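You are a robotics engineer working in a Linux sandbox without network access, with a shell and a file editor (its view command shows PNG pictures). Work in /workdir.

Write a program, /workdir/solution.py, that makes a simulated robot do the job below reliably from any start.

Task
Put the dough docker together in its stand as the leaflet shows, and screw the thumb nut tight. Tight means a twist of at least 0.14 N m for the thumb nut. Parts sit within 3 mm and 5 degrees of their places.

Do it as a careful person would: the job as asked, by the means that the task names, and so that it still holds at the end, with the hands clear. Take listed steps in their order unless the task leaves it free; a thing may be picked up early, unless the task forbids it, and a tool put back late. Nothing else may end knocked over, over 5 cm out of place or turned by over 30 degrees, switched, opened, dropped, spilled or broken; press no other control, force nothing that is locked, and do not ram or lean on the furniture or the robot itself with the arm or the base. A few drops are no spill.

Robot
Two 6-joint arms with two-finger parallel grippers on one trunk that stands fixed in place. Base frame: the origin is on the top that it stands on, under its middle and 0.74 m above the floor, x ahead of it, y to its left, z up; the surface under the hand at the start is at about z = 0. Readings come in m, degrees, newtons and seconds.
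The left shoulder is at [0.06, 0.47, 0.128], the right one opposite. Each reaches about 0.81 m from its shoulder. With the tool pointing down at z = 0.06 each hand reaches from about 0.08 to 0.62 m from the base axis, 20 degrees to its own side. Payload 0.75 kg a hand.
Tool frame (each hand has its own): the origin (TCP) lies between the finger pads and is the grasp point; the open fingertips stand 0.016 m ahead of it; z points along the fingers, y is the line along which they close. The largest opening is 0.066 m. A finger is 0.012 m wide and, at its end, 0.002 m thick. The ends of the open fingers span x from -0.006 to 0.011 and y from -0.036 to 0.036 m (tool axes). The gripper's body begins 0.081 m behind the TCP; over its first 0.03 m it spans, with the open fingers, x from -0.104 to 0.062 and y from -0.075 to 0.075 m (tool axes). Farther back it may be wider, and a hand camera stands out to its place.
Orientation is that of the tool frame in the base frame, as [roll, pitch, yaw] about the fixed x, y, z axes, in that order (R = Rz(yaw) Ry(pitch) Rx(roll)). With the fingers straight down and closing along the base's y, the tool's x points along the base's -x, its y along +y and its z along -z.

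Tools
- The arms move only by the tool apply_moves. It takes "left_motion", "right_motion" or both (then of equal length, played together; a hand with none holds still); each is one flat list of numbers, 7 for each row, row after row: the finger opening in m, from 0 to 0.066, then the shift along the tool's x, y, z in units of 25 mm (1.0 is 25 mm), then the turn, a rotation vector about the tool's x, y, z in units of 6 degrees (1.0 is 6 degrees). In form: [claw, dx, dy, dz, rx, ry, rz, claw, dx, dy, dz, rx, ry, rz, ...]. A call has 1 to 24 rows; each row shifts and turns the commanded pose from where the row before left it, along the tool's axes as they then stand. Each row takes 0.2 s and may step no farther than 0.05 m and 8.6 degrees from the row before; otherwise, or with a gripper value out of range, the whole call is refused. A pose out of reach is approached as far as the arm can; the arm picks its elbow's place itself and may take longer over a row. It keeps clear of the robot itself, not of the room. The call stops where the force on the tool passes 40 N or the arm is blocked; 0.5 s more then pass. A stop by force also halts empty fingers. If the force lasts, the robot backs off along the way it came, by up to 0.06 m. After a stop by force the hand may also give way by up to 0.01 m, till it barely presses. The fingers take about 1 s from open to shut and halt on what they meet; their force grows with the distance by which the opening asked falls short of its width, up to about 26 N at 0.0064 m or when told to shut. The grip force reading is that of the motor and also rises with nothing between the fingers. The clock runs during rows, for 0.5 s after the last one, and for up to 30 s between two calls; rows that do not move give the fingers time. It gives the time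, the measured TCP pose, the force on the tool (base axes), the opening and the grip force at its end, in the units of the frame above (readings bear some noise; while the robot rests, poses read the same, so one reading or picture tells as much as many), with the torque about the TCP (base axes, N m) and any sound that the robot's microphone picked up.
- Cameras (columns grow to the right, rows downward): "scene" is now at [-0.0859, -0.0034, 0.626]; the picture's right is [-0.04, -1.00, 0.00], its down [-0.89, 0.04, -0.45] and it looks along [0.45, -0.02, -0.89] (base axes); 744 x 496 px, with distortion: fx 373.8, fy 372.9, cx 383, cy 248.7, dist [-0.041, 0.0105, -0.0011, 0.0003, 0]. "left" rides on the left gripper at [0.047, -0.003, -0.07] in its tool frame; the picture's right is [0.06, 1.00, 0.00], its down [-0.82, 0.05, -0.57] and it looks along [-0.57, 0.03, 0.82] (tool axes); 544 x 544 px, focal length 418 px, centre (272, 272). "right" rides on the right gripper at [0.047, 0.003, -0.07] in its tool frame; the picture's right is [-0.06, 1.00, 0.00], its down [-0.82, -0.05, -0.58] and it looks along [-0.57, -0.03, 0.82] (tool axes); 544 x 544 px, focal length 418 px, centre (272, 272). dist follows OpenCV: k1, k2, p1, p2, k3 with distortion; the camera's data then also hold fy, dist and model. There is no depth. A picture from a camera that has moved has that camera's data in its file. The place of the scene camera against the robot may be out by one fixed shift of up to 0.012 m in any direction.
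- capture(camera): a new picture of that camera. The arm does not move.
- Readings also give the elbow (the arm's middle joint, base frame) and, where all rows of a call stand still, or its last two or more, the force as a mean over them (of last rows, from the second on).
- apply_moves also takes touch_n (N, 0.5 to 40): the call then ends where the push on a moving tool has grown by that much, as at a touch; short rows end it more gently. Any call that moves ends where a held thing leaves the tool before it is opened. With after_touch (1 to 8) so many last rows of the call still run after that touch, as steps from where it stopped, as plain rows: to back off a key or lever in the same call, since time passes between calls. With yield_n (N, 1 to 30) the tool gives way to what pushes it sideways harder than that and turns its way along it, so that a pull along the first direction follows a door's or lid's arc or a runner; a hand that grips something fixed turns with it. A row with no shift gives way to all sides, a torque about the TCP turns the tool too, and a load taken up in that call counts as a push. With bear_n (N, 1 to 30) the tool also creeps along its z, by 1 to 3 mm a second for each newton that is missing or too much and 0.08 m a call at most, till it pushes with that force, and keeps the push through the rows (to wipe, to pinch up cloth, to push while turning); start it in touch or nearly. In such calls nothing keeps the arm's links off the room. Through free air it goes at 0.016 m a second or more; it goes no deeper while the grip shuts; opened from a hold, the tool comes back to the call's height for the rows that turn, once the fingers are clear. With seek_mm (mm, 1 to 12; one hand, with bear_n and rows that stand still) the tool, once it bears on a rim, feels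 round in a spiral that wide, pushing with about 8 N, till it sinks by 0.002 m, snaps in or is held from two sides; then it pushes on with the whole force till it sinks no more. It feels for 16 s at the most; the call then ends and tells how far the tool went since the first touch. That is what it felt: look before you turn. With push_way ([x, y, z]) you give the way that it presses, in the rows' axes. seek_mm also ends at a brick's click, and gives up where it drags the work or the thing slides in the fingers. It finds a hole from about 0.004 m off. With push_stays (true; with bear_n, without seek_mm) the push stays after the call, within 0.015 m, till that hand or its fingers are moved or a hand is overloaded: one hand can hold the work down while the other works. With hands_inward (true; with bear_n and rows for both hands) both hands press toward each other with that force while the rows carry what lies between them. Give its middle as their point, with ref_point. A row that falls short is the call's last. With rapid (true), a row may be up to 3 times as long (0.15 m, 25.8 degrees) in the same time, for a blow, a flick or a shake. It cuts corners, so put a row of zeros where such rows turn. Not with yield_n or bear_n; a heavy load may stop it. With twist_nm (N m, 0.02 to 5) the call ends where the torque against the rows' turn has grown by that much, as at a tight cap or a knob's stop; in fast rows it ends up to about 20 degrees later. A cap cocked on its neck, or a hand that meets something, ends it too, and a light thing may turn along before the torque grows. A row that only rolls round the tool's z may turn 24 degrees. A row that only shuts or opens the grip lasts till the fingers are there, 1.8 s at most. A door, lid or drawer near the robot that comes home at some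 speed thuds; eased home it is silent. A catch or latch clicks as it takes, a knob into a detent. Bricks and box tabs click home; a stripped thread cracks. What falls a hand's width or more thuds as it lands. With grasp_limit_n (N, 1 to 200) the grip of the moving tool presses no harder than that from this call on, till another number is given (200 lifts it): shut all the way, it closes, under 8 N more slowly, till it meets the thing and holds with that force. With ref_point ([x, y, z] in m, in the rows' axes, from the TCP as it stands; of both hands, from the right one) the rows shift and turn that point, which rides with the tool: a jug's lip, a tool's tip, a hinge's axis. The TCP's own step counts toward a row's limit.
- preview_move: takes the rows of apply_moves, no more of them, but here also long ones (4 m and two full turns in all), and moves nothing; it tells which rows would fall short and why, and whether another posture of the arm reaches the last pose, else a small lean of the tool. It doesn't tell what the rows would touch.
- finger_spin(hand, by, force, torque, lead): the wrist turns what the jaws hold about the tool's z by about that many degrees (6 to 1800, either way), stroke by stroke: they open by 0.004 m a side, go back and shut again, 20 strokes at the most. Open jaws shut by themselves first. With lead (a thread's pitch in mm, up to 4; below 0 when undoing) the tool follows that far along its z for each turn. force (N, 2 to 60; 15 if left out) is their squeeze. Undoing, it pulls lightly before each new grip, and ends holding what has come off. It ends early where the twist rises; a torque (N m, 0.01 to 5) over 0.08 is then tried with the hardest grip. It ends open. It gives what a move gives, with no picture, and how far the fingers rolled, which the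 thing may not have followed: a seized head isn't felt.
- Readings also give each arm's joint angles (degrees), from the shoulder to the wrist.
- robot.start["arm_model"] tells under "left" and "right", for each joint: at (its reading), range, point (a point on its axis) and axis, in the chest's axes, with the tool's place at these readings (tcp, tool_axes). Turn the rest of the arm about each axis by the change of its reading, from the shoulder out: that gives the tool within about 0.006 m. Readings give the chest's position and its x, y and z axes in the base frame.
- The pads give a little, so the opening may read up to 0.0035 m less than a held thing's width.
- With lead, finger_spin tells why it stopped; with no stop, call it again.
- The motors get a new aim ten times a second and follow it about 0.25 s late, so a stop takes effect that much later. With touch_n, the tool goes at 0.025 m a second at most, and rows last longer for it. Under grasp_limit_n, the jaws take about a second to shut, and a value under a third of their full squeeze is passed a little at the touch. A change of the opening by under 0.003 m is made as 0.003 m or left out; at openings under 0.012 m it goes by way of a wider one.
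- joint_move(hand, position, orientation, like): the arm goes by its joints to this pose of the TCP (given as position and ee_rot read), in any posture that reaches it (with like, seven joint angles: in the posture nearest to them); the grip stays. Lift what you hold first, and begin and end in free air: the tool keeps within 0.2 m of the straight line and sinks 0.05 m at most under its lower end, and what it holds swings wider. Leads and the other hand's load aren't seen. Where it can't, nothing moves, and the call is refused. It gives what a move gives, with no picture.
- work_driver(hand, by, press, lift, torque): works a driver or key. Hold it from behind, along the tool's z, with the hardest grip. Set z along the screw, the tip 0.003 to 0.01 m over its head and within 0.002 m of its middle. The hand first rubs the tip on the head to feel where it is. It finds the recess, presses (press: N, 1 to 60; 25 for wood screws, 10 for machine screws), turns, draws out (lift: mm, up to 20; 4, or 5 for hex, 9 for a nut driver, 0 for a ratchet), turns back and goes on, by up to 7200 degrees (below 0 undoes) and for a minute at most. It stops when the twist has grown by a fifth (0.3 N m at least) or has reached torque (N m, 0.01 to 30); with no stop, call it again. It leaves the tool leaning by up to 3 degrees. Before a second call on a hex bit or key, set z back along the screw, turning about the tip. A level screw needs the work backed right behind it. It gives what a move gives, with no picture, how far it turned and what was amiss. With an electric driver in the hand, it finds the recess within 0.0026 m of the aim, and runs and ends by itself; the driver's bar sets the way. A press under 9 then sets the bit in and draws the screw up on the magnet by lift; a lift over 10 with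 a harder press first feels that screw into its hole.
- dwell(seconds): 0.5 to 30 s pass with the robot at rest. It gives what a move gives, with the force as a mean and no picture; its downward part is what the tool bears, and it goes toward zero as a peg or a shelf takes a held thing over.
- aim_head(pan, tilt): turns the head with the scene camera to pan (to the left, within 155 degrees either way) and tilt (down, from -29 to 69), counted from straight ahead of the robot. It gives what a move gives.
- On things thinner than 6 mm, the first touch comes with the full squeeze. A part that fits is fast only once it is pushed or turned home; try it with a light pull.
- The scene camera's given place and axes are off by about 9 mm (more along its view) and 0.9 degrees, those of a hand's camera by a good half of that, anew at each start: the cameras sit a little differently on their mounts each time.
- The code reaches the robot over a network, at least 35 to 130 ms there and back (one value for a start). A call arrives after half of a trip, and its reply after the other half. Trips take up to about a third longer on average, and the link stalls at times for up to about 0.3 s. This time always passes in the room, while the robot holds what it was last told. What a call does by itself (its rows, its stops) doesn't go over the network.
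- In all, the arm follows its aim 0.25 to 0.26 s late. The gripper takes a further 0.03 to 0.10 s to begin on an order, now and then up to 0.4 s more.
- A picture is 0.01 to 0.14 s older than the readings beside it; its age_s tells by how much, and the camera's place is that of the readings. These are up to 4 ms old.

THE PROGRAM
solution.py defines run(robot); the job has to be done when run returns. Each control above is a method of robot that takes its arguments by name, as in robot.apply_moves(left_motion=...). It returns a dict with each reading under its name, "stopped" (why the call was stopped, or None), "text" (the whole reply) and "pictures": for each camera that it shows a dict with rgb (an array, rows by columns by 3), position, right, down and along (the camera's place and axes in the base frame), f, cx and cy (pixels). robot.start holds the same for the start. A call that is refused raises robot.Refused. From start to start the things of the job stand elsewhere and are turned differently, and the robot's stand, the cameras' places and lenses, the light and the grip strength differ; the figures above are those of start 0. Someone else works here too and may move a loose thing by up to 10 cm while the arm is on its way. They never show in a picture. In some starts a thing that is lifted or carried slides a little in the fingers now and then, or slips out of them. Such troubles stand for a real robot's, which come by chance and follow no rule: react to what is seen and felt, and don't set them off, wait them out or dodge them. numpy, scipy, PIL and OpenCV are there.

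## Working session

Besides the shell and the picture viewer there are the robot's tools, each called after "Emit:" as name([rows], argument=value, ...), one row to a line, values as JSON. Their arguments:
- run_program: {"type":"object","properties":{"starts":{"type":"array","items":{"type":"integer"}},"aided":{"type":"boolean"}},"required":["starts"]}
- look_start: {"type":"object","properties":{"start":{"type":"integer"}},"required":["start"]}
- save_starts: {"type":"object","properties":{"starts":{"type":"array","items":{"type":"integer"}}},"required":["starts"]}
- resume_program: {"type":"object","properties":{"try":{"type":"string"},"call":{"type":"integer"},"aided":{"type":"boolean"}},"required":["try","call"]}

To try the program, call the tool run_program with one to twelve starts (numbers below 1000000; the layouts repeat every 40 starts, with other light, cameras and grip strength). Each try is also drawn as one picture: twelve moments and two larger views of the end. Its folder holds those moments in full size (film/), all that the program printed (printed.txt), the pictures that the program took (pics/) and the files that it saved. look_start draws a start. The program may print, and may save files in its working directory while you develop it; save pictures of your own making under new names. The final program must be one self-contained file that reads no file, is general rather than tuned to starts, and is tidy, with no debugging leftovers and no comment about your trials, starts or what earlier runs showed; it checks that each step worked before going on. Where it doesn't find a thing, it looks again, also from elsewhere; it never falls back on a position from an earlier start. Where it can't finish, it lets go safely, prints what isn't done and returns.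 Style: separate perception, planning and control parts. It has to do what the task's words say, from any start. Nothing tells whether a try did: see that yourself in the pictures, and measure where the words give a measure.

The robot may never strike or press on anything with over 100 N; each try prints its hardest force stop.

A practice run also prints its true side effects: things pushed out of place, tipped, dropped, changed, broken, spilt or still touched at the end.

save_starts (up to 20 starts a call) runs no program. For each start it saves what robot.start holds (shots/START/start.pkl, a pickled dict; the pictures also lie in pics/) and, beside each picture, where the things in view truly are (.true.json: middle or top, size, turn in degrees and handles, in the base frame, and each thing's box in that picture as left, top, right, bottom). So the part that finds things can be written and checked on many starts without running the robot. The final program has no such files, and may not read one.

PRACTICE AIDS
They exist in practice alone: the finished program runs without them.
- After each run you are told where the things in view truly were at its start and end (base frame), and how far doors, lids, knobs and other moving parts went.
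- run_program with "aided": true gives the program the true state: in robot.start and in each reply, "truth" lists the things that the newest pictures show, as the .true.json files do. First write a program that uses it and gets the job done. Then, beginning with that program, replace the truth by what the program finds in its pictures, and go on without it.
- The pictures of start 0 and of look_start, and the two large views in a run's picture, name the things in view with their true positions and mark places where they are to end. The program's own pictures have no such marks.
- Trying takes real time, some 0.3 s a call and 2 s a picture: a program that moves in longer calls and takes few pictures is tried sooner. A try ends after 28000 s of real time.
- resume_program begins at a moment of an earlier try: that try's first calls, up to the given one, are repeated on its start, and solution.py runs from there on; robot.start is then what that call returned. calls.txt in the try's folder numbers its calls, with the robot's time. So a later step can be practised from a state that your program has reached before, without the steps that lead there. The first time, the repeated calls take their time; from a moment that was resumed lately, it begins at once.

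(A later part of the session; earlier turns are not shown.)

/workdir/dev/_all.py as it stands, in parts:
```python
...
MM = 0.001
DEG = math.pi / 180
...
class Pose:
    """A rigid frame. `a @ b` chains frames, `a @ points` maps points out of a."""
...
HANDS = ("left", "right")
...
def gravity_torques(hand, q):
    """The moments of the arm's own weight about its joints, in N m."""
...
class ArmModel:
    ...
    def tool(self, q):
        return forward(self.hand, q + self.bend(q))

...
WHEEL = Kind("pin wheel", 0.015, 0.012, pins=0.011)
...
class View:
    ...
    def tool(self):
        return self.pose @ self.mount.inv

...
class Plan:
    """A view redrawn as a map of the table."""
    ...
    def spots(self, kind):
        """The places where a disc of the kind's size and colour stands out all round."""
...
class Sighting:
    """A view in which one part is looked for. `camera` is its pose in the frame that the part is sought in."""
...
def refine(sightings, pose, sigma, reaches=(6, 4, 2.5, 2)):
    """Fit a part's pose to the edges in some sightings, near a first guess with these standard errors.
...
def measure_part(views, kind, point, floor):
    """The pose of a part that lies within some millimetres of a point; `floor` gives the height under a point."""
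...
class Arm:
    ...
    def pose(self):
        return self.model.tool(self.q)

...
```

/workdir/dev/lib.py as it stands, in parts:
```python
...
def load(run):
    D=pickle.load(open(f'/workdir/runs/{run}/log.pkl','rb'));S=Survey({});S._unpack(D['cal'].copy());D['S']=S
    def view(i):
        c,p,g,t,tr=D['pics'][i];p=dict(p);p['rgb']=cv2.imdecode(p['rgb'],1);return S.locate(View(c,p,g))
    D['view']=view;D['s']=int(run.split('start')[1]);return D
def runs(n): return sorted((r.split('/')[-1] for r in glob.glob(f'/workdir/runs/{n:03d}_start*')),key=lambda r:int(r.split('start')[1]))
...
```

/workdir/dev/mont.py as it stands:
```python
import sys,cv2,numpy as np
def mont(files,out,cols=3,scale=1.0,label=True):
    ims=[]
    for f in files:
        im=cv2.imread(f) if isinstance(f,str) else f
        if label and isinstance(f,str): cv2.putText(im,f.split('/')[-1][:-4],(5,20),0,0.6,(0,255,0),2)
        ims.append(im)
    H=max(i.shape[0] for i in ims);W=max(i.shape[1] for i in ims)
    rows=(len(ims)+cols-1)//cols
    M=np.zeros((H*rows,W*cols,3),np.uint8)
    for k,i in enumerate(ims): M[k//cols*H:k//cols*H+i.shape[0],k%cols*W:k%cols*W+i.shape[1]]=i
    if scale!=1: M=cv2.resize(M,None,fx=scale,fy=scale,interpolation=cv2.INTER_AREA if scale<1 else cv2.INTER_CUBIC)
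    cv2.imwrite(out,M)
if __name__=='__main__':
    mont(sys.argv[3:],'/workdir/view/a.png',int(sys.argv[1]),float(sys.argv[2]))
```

```bash
cd /workdir/dev; cat > t8.py <<'E'
from lib import *
rows=[]
def ln(P): R=P[1];return math.atan2(R[0,2],-R[2,2])/DEG
for r in runs(int(sys.argv[1])):
    D=pickle.load(open(f'/workdir/runs/{r}/log.pkl','rb'))
    for x in D['R']:
        s='v%d %3s dz%5.1f gap %4.1f'%(x['vi'],r.split('start')[1],x['miss'][2],x['g0']/MM)
        e=x['exp'];s+=' exp x%4.1f z%4.1f l%3.0f'%(e[0][0]/MM,e[0][2]/MM,ln(e))
        if 'h1' in x: h=x['h1'];s+=' | %4.1f x%4.1f z%4.1f l%3.0f s%.2f'%(x['g1']/MM,h[0][0]/MM,h[0][2]/MM,ln(h),x['s1'])
        if 'h2' in x: h=x['h2'];s+=' | %4.1f x%4.1f z%4.1f l%3.0f s%.2f'%(x['g2']/MM,h[0][0]/MM,h[0][2]/MM,ln(h),x['s2'])
        else: s+=' LOST'
        rows.append(s)
print('\n'.join(sorted(rows)))
E
python3 t8.py 17
```

```text
v0   1 dz  0.4 gap 49.4 exp x 3.3 z13.7 l 30 | 49.4 x 3.9 z14.0 l 31 s0.70 | 49.4 x 3.8 z14.1 l 31 s0.71
v0   5 dz  0.1 gap 49.0 exp x 2.4 z12.9 l 30 |  0.0 x 2.0 z12.5 l 31 s0.00 LOST
v0   5 dz -0.4 gap 39.4 exp x 3.7 z13.1 l 30 | 39.0 x 4.4 z11.9 l 32 s0.16 | 39.0 x 4.3 z11.2 l 34 s0.16
v0  20 dz -0.0 gap 49.3 exp x 2.5 z12.8 l 29 | 49.3 x 3.5 z12.6 l 30 s0.75 | 49.1 x 3.0 z12.8 l 27 s0.77
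v0  22 dz  0.2 gap 34.0 exp x 2.6 z13.0 l 29 LOST
v0  24 dz  0.4 gap 49.0 exp x 2.9 z13.5 l 30 | 49.0 x 3.2 z11.8 l 30 s0.63 | 49.0 x 3.0 z11.8 l 29 s0.65
v0  33 dz  0.8 gap 49.1 exp x 3.3 z14.2 l 29 | 49.1 x 2.8 z11.6 l 29 s0.63 | 48.9 x 2.8 z11.5 l 29 s0.65
v1   1 dz  0.2 gap 50.0 exp x 3.2 z13.3 l 30 | 50.0 x 5.6 z14.4 l 30 s0.68 | 50.0 x 5.6 z14.4 l 30 s0.68
v1   1 dz -0.6 gap 50.2 exp x 3.9 z12.9 l 30 | 50.2 x 3.9 z13.7 l 30 s0.67 LOST
v1   5 dz  0.1 gap 49.9 exp x 3.0 z13.2 l 30 | 49.9 x 2.3 z12.2 l 30 s0.72 | 49.9 x 2.2 z12.2 l 30 s0.72
v1   9 dz  0.0 gap 49.9 exp x 3.8 z13.6 l 30 | 49.9 x 3.7 z12.4 l 30 s0.62 | 49.9 x 3.7 z12.3 l 29 s0.61
v1  20 dz -0.1 gap 49.9 exp x 3.4 z13.2 l 30 | 49.9 x 4.4 z12.3 l 30 s0.74 | 49.9 x 4.3 z12.3 l 30 s0.72
v1  24 dz  0.1 gap 50.2 exp x 2.9 z13.1 l 30 | 50.2 x 3.4 z12.0 l 30 s0.63 | 50.2 x 3.2 z11.9 l 30 s0.64
v1  33 dz  1.2 gap 49.9 exp x 2.9 z14.5 l 30 | 49.9 x 3.8 z12.1 l 29 s0.62 | 49.9 x 3.7 z12.0 l 30 s0.62
v2   1 dz -0.3 gap 50.2 exp x 3.8 z12.4 l 15 | 50.2 x 3.7 z11.6 l 17 s0.69 | 50.0 x 3.7 z11.5 l 16 s0.72
v2   1 dz -0.4 gap 49.7 exp x 3.1 z12.1 l 15 | 49.7 x 2.9 z13.2 l 17 s0.71 | 49.7 x 2.8 z13.3 l 17 s0.71
v2   5 dz -0.1 gap 49.9 exp x 3.7 z12.5 l 15 | 49.6 x 3.3 z11.9 l 17 s0.72 | 49.6 x 3.2 z11.8 l 17 s0.73
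v2   9 dz -0.3 gap 49.7 exp x 3.7 z12.3 l 15 | 49.7 x 3.3 z12.8 l 16 s0.65 | 49.5 x 2.9 z13.9 l  9 s0.65
v2  20 dz  0.4 gap 49.9 exp x 4.3 z13.2 l 15 | 49.9 x 4.8 z11.7 l 16 s0.73 | 49.9 x 4.8 z11.6 l 16 s0.74
v2  24 dz  0.3 gap 50.2 exp x 3.8 z13.0 l 14 | 50.2 x 4.8 z11.6 l 15 s0.65 | 50.2 x 4.8 z11.6 l 15 s0.66
v2  33 dz  0.5 gap 49.9 exp x 3.0 z13.0 l 15 | 49.9 x 0.7 z12.5 l 19 s0.31 | 49.9 x 0.5 z10.3 l 17 s0.59
v3   1 dz -0.4 gap 49.4 exp x 3.6 z12.3 l 15 | 49.4 x 3.5 z12.8 l 16 s0.69 | 49.4 x 3.3 z12.9 l 16 s0.69
v3   5 dz -0.4 gap 49.0 exp x 3.5 z12.2 l 15 | 49.0 x 3.7 z11.3 l 16 s0.70 | 49.0 x 3.7 z11.3 l 16 s0.72
v3  20 dz  0.0 gap 49.0 exp x 3.0 z12.5 l 15 | 49.0 x 2.4 z11.1 l 17 s0.73 | 49.0 x 2.3 z11.1 l 17 s0.74
v3  20 dz -0.0 gap 49.4 exp x 3.8 z12.7 l 15 | 49.4 x 4.1 z12.0 l 16 s0.76 | 49.4 x 4.1 z12.0 l 16 s0.77
v3  33 dz  0.3 gap 48.9 exp x 2.7 z12.7 l 15 | 48.9 x 0.8 z11.2 l 18 s0.48 | 48.9 x 0.8 z10.4 l 17 s0.62
v3  33 dz  0.6 gap 49.1 exp x 3.3 z13.1 l 15 | 49.1 x 2.5 z10.7 l 17 s0.64 | 49.1 x 2.5 z10.7 l 17 s0.66
v3  39 dz  0.4 gap 49.2 exp x 3.5 z13.0 l 15 | 49.2 x 3.7 z14.0 l 16 s0.73 | 49.2 x 3.6 z14.1 l 16 s0.74
v4   1 dz -0.3 gap 51.6 exp x 2.6 z12.5 l 30 | 51.6 x 2.4 z11.4 l 30 s0.64 | 51.6 x 2.3 z11.4 l 30 s0.63
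v4   1 dz -0.5 gap 51.6 exp x 2.7 z12.4 l 30 | 51.6 x 3.0 z11.5 l 30 s0.67 | 51.6 x 2.9 z11.4 l 30 s0.66
v4   9 dz -0.1 gap 51.7 exp x 2.0 z12.3 l 30 | 51.7 x 1.4 z12.7 l 30 s0.61 | 51.7 x 1.3 z12.7 l 30 s0.60
v4  20 dz -0.1 gap 51.4 exp x 2.1 z12.4 l 29 | 51.4 x 3.3 z11.8 l 30 s0.77 | 51.4 x 3.3 z11.8 l 30 s0.75
v4  20 dz -0.4 gap 51.4 exp x 2.8 z12.5 l 30 | 51.4 x 3.0 z12.9 l 30 s0.75 LOST
v4  24 dz  0.4 gap 51.3 exp x 1.2 z12.5 l 30 | 51.3 x 2.5 z11.2 l 31 s0.67 | 51.3 x 2.5 z11.2 l 31 s0.70
v4  33 dz  0.7 gap 51.5 exp x 2.3 z13.4 l 29 | 51.5 x 1.8 z10.9 l 30 s0.65 | 51.5 x 1.8 z10.7 l 30 s0.66
v4  39 dz -0.3 gap 51.5 exp x 1.9 z12.1 l 30 | 51.5 x 1.2 z12.8 l 30 s0.71 | 51.5 x 1.2 z12.8 l 30 s0.74
v5   1 dz  0.1 gap 51.0 exp x 1.8 z12.5 l 30 | 51.0 x 2.1 z12.2 l 30 s0.67 | 51.0 x 2.1 z12.2 l 30 s0.67
v5   1 dz -0.0 gap 51.0 exp x 2.7 z12.9 l 30 | 51.0 x 3.1 z13.2 l 30 s0.69 | 51.0 x 3.0 z13.3 l 30 s0.70
v5   5 dz  0.2 gap 50.9 exp x 1.8 z12.6 l 30 | 50.9 x 2.9 z12.1 l 30 s0.72 | 50.9 x 2.8 z12.0 l 30 s0.72
v5   5 dz -0.3 gap 50.9 exp x 1.8 z12.0 l 30 | 50.9 x 1.7 z11.3 l 30 s0.69 | 50.9 x 1.5 z11.4 l 30 s0.71
v5   9 dz  0.2 gap 50.8 exp x 2.0 z12.7 l 30 | 50.8 x 2.0 z12.1 l 30 s0.64 | 50.8 x 2.0 z12.1 l 30 s0.63
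v5  20 dz  0.4 gap 50.9 exp x 2.1 z13.0 l 29 | 50.9 x 3.4 z11.9 l 29 s0.76 | 50.9 x 3.4 z11.7 l 30 s0.75
v5  33 dz  0.6 gap 50.7 exp x 1.1 z12.6 l 30 | 50.7 x 2.3 z10.8 l 30 s0.68 | 50.7 x 2.3 z10.8 l 30 s0.68
v5  33 dz  0.8 gap 50.7 exp x 1.8 z13.3 l 30 | 50.7 x 1.1 z10.6 l 31 s0.66 | 50.7 x 1.1 z10.5 l 31 s0.67
v5  39 dz  0.4 gap 50.8 exp x 2.3 z13.1 l 30 | 50.8 x 2.5 z12.2 l 30 s0.69 LOST
v6   1 dz  0.3 gap 51.3 exp x 2.9 z12.7 l 15 | 51.3 x 3.2 z11.8 l 16 s0.71 | 51.3 x 3.3 z11.8 l 16 s0.70
v6   1 dz -0.3 gap 51.3 exp x 3.3 z12.3 l 14 | 51.3 x 3.8 z12.6 l 15 s0.71 | 51.3 x 3.8 z12.6 l 15 s0.71
v6   5 dz -0.0 gap 51.2 exp x 3.4 z12.6 l 15 | 51.2 x 3.8 z12.1 l 16 s0.71 | 51.2 x 3.8 z12.0 l 16 s0.72
v6   9 dz  0.1 gap 51.3 exp x 3.7 z12.7 l 15 | 51.3 x 4.3 z12.2 l 16 s0.66 LOST
v6  20 dz -0.1 gap 51.4 exp x 3.8 z12.6 l 15 | 51.4 x 4.2 z14.0 l 16 s0.75 | 51.4 x 4.0 z14.0 l 16 s0.78
v6  20 dz -0.4 gap 51.4 exp x 3.3 z12.1 l 14 | 51.4 x 4.0 z11.4 l 16 s0.75 | 51.4 x 4.0 z11.3 l 16 s0.74
v6  24 dz  0.2 gap 51.3 exp x 2.6 z12.6 l 15 | 51.3 x 3.0 z11.0 l 16 s0.65 LOST
v6  33 dz  0.5 gap 51.2 exp x 2.6 z12.9 l 14 | 51.2 x 2.6 z11.0 l 16 s0.64 | 51.2 x 2.6 z10.9 l 16 s0.65
v6  33 dz  0.5 gap 51.2 exp x 2.8 z12.9 l 15 | 51.2 x 3.4 z11.0 l 16 s0.65 | 51.2 x 3.4 z11.1 l 16 s0.65
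v7   1 dz  0.0 gap 49.4 exp x 3.0 z11.6 l -0 | 49.4 x 3.2 z11.9 l  1 s0.69 | 49.4 x 3.3 z11.8 l  1 s0.71
v7   1 dz -0.6 gap 49.4 exp x 3.1 z11.0 l  0 | 49.4 x 3.0 z12.3 l  1 s0.67 | 49.4 x 3.0 z12.3 l  1 s0.68
v7   5 dz -0.4 gap 49.3 exp x 2.8 z11.2 l  0 | 49.3 x 2.9 z10.7 l  2 s0.68 | 49.6 x 3.0 z11.2 l -3 s0.66
v7  20 dz -0.1 gap 49.9 exp x 3.8 z11.5 l -0 | 49.8 x 4.5 z10.2 l  2 s0.72 | 49.8 x 4.5 z10.2 l  1 s0.72
v7  20 dz -0.4 gap 49.6 exp x 3.6 z11.2 l -0 | 49.6 x 5.6 z10.2 l  2 s0.71 | 49.6 x 5.6 z10.1 l  2 s0.71
v7  24 dz  0.2 gap 49.4 exp x 3.6 z11.8 l -0 | 49.4 x 4.8 z10.2 l  2 s0.61 | 49.4 x 4.8 z10.1 l  2 s0.62
v7  33 dz  0.2 gap 49.4 exp x 3.7 z11.8 l -0 | 49.4 x 2.3 z10.2 l  1 s0.62 | 49.4 x 2.3 z10.0 l  2 s0.66
```

```bash
cd /workdir
cd dev; cat > t9.py <<'E'
from lib import *
for r in runs(17):
    D=load(r);out=[]
    for x in D['R']:
        if 'h1' not in x or x['s1']<0.55: continue
        v=D['view'](x['i1']-1);c=min(Plan(v).spots(WHEEL),key=lambda o:np.linalg.norm(o.pose.p-v.tool.p));p=measure_part([v],WHEEL,c.pose.p,D['S'].floor)
        f=refine([Sighting(v,WHEEL)],p.pose,np.r_[0.01*DEG,0.01*DEG,0.1,.008,.008,.004])
        e,h=Pose(*x['exp']),Pose(*x['h1']);d=(h.p-e.p)@e.axis
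        out.append((round((f.pose.p[2]-0.014)/MM,1),round(d/MM,1)))
    print(r,' '.join('%.1f/%.1f'%o for o in out))
E
python3 t9.py
```

```text
017_start1 1.0/0.9 0.3/-0.3 0.5/-0.6 0.8/0.4 1.3/0.9 1.2/0.8 0.4/0.0 0.2/0.3 1.1/0.8 1.0/-0.0 1.0/-0.2 0.3/-1.3 0.5/-1.2 1.0/-0.7
017_start5 1.3/0.5 1.3/0.9 1.6/0.6 1.6/1.0 1.8/0.6 1.8/0.5 1.6/0.5
017_start9 0.2/0.9 0.1/-0.6 0.8/0.5 -0.8/-0.6 0.4/0.7
017_start20 2.1/1.6 2.1/1.3 1.4/1.2 1.8/0.9 1.5/1.6 1.2/1.1 1.6/0.7 2.4/1.0 1.0/0.6 1.6/1.2 2.7/-1.2 1.2/-0.2
017_start22 
017_start24 2.3/1.7 2.0/1.6 1.4/1.2 1.3/1.8 2.5/1.6 2.5/1.6
017_start33 3.0/2.2 3.5/2.5 3.3/2.0 2.9/2.2 2.6/2.0 2.2/1.6 3.0/2.1 3.0/2.0 2.5/1.9
017_start39 1.5/-0.9 1.0/-0.9 1.5/0.9
```

```bash
cd /workdir; ls view | head -30; python3 - <<'E'
import cv2
ims=[cv2.imread(f'/workdir/shots/{s}/pics/000_scene.png') for s in (5,20)]
im=cv2.imread('/workdir/runs/012_start9/film/11_566s.png');print(im.shape)
a=cv2.resize(ims[0][0:215,230:560],None,fx=3.6,fy=3.6,interpolation=cv2.INTER_LANCZOS4)
cv2.imwrite('/workdir/view/a.png',a)
E
```

```text
a.png
scenes0.png
scenes12.png
scenes16.png
scenes4.png
scenes8.png
(400, 640, 3)
```

View /workdir/view/a.png

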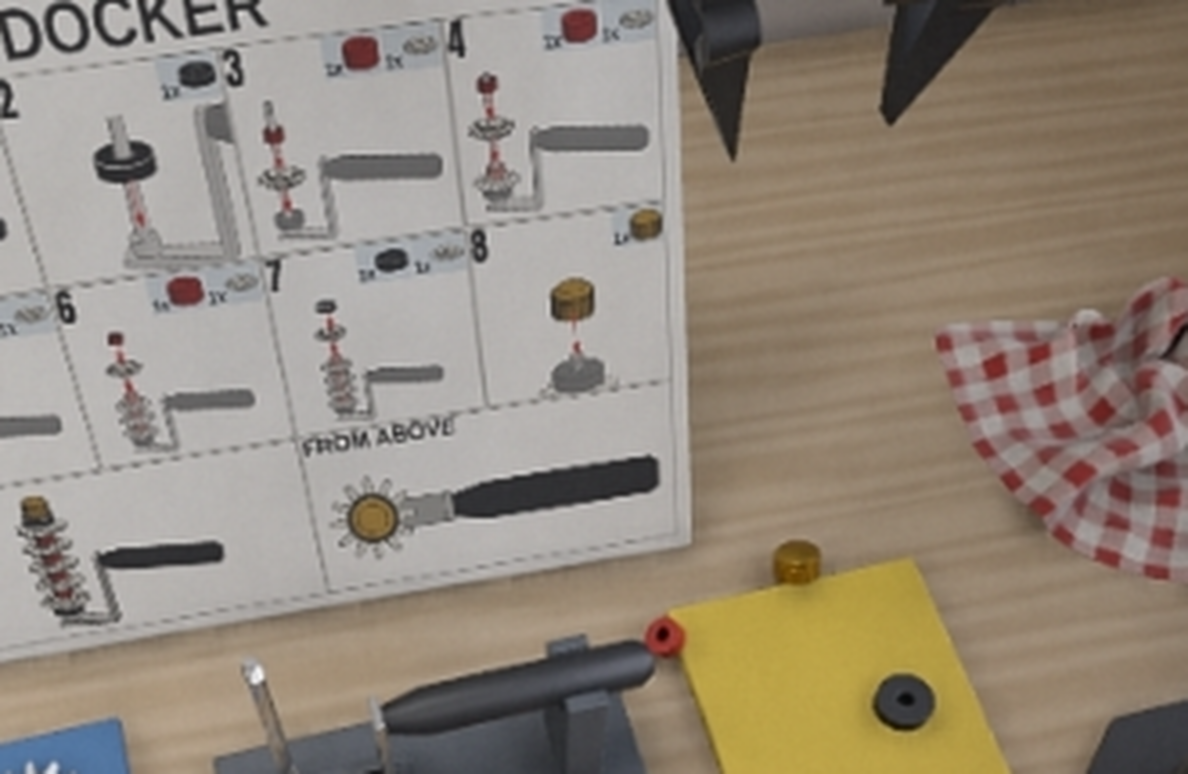

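```bash
cd /workdir/dev; cat > t10.py <<'E'
from lib import *
for r in runs(12)+runs(17)[:4]:
    D=pickle.load(open(f'/workdir/runs/{r}/log.pkl','rb'))
    for h in HANDS:
        L=[l for l in D['log'] if l[0]==h][2:]
        if len(L)<40: continue
        for j in (1,2):
            s=f'{r} {h[0]} q{j+1}'
            for d in (-1,1):
                X=[(gravity_torques(h,q)[j],(c-q)[j]/DEG,n) for _,t,b,g,c,q,sp,n in L if d*(q-b)[j]>0.25*DEG and d*(g-b)[j]>0]
                X=np.array(X);A=np.c_[np.ones(len(X)),X[:,0]-X[:,0].mean()];w=np.ones(len(X))
                for _ in range(8):
                    k=np.linalg.lstsq(A*w[:,None],X[:,1]*w,rcond=None)[0];e=X[:,1]-A@k;w=1/np.sqrt(1+(e/0.2)**2)
                s+=' | n%3d tau %.1f+-%.1f lead %5.2f slope %5.2f mad %.2f p90 %.2f'%(len(X),X[:,0].mean(),X[:,0].std(),k[0],k[1],np.median(abs(e)),np.percentile(abs(e),90))
            print(s)
D=pickle.load(open('/workdir/runs/012_start1/log.pkl','rb'))
for h,t,b,g,c,q,sp,n in D['log']:
    if 270<t<287: print(t,n,'tau',gravity_torques(h,q)[1:3].round(1),'want',((g-b)/DEG)[:5].round(2),'got',((q-b)/DEG)[:5].round(2),'cmd-q',((c-q)/DEG)[:5].round(2))
E
python3 t10.py
```

```text
012_start1 l q2 | n 16 tau 4.0+-2.1 lead -1.97 slope -0.22 mad 0.09 p90 0.18 | n 26 tau 5.8+-1.5 lead -0.13 slope -0.12 mad 0.16 p90 0.39
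012_start1 l q3 | n 17 tau 3.0+-0.3 lead -0.70 slope -0.05 mad 0.20 p90 0.63 | n 28 tau 3.1+-0.4 lead  0.27 slope  0.08 mad 0.17 p90 0.34
012_start1 r q2 | n 15 tau 3.9+-2.3 lead -1.87 slope -0.25 mad 0.11 p90 0.34 | n 26 tau 5.0+-1.9 lead -0.08 slope -0.08 mad 0.06 p90 0.26
012_start1 r q3 | n 19 tau 3.2+-0.4 lead -0.86 slope  0.04 mad 0.14 p90 0.63 | n 26 tau 3.1+-0.5 lead  0.29 slope  0.12 mad 0.14 p90 0.59
012_start9 l q2 | n 26 tau 4.0+-1.3 lead -1.70 slope -0.24 mad 0.14 p90 0.31 | n 40 tau 4.7+-1.1 lead  0.02 slope -0.07 mad 0.12 p90 0.26
012_start9 l q3 | n 31 tau 3.2+-0.4 lead -0.85 slope -0.18 mad 0.17 p90 0.32 | n 33 tau 2.9+-0.5 lead  0.12 slope  0.06 mad 0.15 p90 0.37
012_start9 r q2 | n 29 tau 4.4+-1.6 lead -1.88 slope -0.27 mad 0.09 p90 0.27 | n 54 tau 5.5+-1.4 lead -0.24 slope -0.09 mad 0.12 p90 0.34
012_start9 r q3 | n 38 tau 3.2+-0.5 lead -0.77 slope -0.04 mad 0.13 p90 0.39 | n 41 tau 2.9+-0.5 lead  0.25 slope  0.07 mad 0.12 p90 0.31
017_start1 l q2 | n 50 tau 2.9+-1.0 lead -1.48 slope -0.24 mad 0.13 p90 0.25 | n 69 tau 3.4+-0.8 lead  0.13 slope -0.13 mad 0.12 p90 0.30
017_start1 l q3 | n 53 tau 2.9+-0.4 lead -0.85 slope -0.22 mad 0.16 p90 0.32 | n 59 tau 2.5+-0.3 lead  0.11 slope  0.10 mad 0.11 p90 0.29
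017_start5 l q2 | n 37 tau 4.1+-1.1 lead -2.00 slope -0.22 mad 0.14 p90 0.30 | n 42 tau 5.0+-0.8 lead -0.03 slope -0.05 mad 0.14 p90 0.37
017_start5 l q3 | n 35 tau 3.0+-0.3 lead -0.62 slope -0.12 mad 0.14 p90 0.39 | n 43 tau 2.7+-0.2 lead  0.37 slope -0.10 mad 0.18 p90 0.45
017_start9 l q2 | n 22 tau 3.6+-0.9 lead -1.52 slope -0.28 mad 0.08 p90 0.28 | n 28 tau 4.6+-1.0 lead  0.09 slope -0.02 mad 0.10 p90 0.21
017_start9 l q3 | n 23 tau 2.9+-0.4 lead -1.01 slope -0.43 mad 0.07 p90 0.28 | n 24 tau 2.6+-0.3 lead  0.06 slope  0.25 mad 0.09 p90 0.26
017_start20 l q2 | n 44 tau 4.2+-1.2 lead -1.75 slope -0.23 mad 0.09 p90 0.24 | n 52 tau 5.1+-0.8 lead -0.09 slope -0.10 mad 0.12 p90 0.31
017_start20 l q3 | n 46 tau 3.0+-0.3 lead -0.79 slope -0.17 mad 0.14 p90 0.41 | n 61 tau 2.6+-0.3 lead  0.35 slope -0.18 mad 0.13 p90 0.29
275.0 15 tau [7.9 3.4] want [ -2.45  47.94 -93.99   8.55  22.37] got [ -2.63  48.3  -93.87   8.26  22.55] cmd-q [-0.23 -0.35 -0.95  0.43  0.15]
277.5 3 tau [7.7 3.4] want [ 2.53 -0.59  2.58  0.16 -3.4 ] got [ 2.48 -1.99  2.48  0.04 -3.02] cmd-q [ 0.13 -2.91  0.31  0.4  -0.33]
279.0 4 tau [7.8 3.4] want [ 0.07  1.43  1.02  0.07 -1.05] got [-0.01  1.42  1.79  0.12 -1.3 ] cmd-q [ 0.18 -0.16 -0.51  0.24  0.11]
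279.9 1 tau [7.7 3.4] want [ 0.04 -0.42  0.    0.04 -0.48] got [ 0.02 -1.7   0.07  0.13 -0.52] cmd-q [ 0.12 -2.5  -0.53  0.19  0.03]
281.1 2 tau [7.7 3.4] want [ 0.06  0.    2.17 -0.19 -2.  ] got [ 0.01 -0.16  2.7  -0.37 -2.19] cmd-q [ 0.15 -1.54 -0.57  0.12  0.2 ]
282.0 1 tau [7.7 3.4] want [ 0.03  0.   -0.24  0.21 -0.1 ] got [ 0.    0.1  -0.49 -0.01  0.34] cmd-q [ 0.13 -1.79 -0.64  0.5  -0.35]
282.8 1 tau [7.7 3.4] want [ 0.1   0.    0.    0.04 -0.25] got [ 0.06 -0.03  0.01 -0.03 -0.21] cmd-q [ 0.14 -1.67 -0.54  0.35  0.05]
284.9 1 tau [7.7 3.4] want [ 1.26  0.    0.   -3.49 -0.58] got [ 1.02  0.09 -0.17 -3.36 -0.16] cmd-q [ 0.34 -1.78 -0.36 -0.1  -0.35]
285.9 2 tau [7.7 3.4] want [-0.97  0.    2.55  3.33 -1.99] got [-1.11 -0.05  1.8   3.08 -1.64] cmd-q [-0.18 -1.65  0.45  0.53 -0.49]
```

```bash
cd /workdir/dev; cat > t10.py <<'E'
from lib import *
for j in range(6):
  s=f'q{j+1}'
  for d in (-1,1):
    X=[]
    for r in runs(12)+runs(17)+runs(11):
        D=pickle.load(open(f'/workdir/runs/{r}/log.pkl','rb'))
        for h in HANDS:
            L=[l for l in D['log'] if l[0]==h][2:]
            X+=[(gravity_torques(h,q)[j],(c-q)[j]/DEG,n) for _,t,b,g,c,q,sp,n in L if d*(q-b)[j]>0.25*DEG and d*(g-b)[j]>0]
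    X=np.array(X);A=np.c_[np.ones(len(X)),X[:,0]];w=np.ones(len(X))
    for _ in range(8):
        k=np.linalg.lstsq(A*w[:,None],X[:,1]*w,rcond=None)[0];e=X[:,1]-A@k;w=1/np.sqrt(1+(e/0.2)**2)
    s+=' | n%3d tau %.1f+-%.1f lead0 %5.2f slope %5.2f mad %.2f p90 %.2f short %.2f long %.2f'%(len(X),X[:,0].mean(),X[:,0].std(),k[0],k[1],np.median(abs(e)),np.percentile(abs(e),90),np.median(e[X[:,2]<=2]),np.median(e[X[:,2]>6]))
  print(s)
E
python3 t10.py
```

```text
q1 | n635 tau 0.0+-0.0 lead0 -0.15 slope  0.00 mad 0.15 p90 0.58 short -0.01 long 0.00 | n673 tau 0.0+-0.0 lead0  0.19 slope  0.00 mad 0.13 p90 0.37 short 0.01 long -0.00
q2 | n656 tau 3.1+-1.6 lead0 -0.19 slope -0.36 mad 0.32 p90 0.83 short 0.41 long 0.08 | n775 tau 4.6+-1.5 lead0  0.66 slope -0.13 mad 0.27 p90 0.93 short 0.02 long 0.27
q3 | n685 tau 3.1+-0.4 lead0 -0.20 slope -0.17 mad 0.20 p90 0.55 short 0.00 long 0.02 | n749 tau 2.9+-0.4 lead0  0.39 slope -0.03 mad 0.19 p90 0.45 short 0.06 long -0.01
q4 | n722 tau -0.1+-0.1 lead0 -0.10 slope -0.54 mad 0.16 p90 0.67 short 0.01 long -0.02 | n725 tau -0.1+-0.1 lead0  0.18 slope -1.26 mad 0.15 p90 0.58 short 0.01 long -0.01
q5 | n836 tau -0.0+-0.1 lead0 -0.25 slope -0.08 mad 0.18 p90 0.45 short -0.01 long 0.02 | n691 tau -0.0+-0.1 lead0  0.31 slope -0.43 mad 0.16 p90 0.51 short -0.08 long 0.00
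q6 | n740 tau -0.0+-0.0 lead0 -0.22 slope -10.66 mad 0.22 p90 0.62 short 0.06 long -0.04 | n766 tau -0.0+-0.0 lead0  0.25 slope  2.56 mad 0.21 p90 0.59 short -0.11 long 0.02
```

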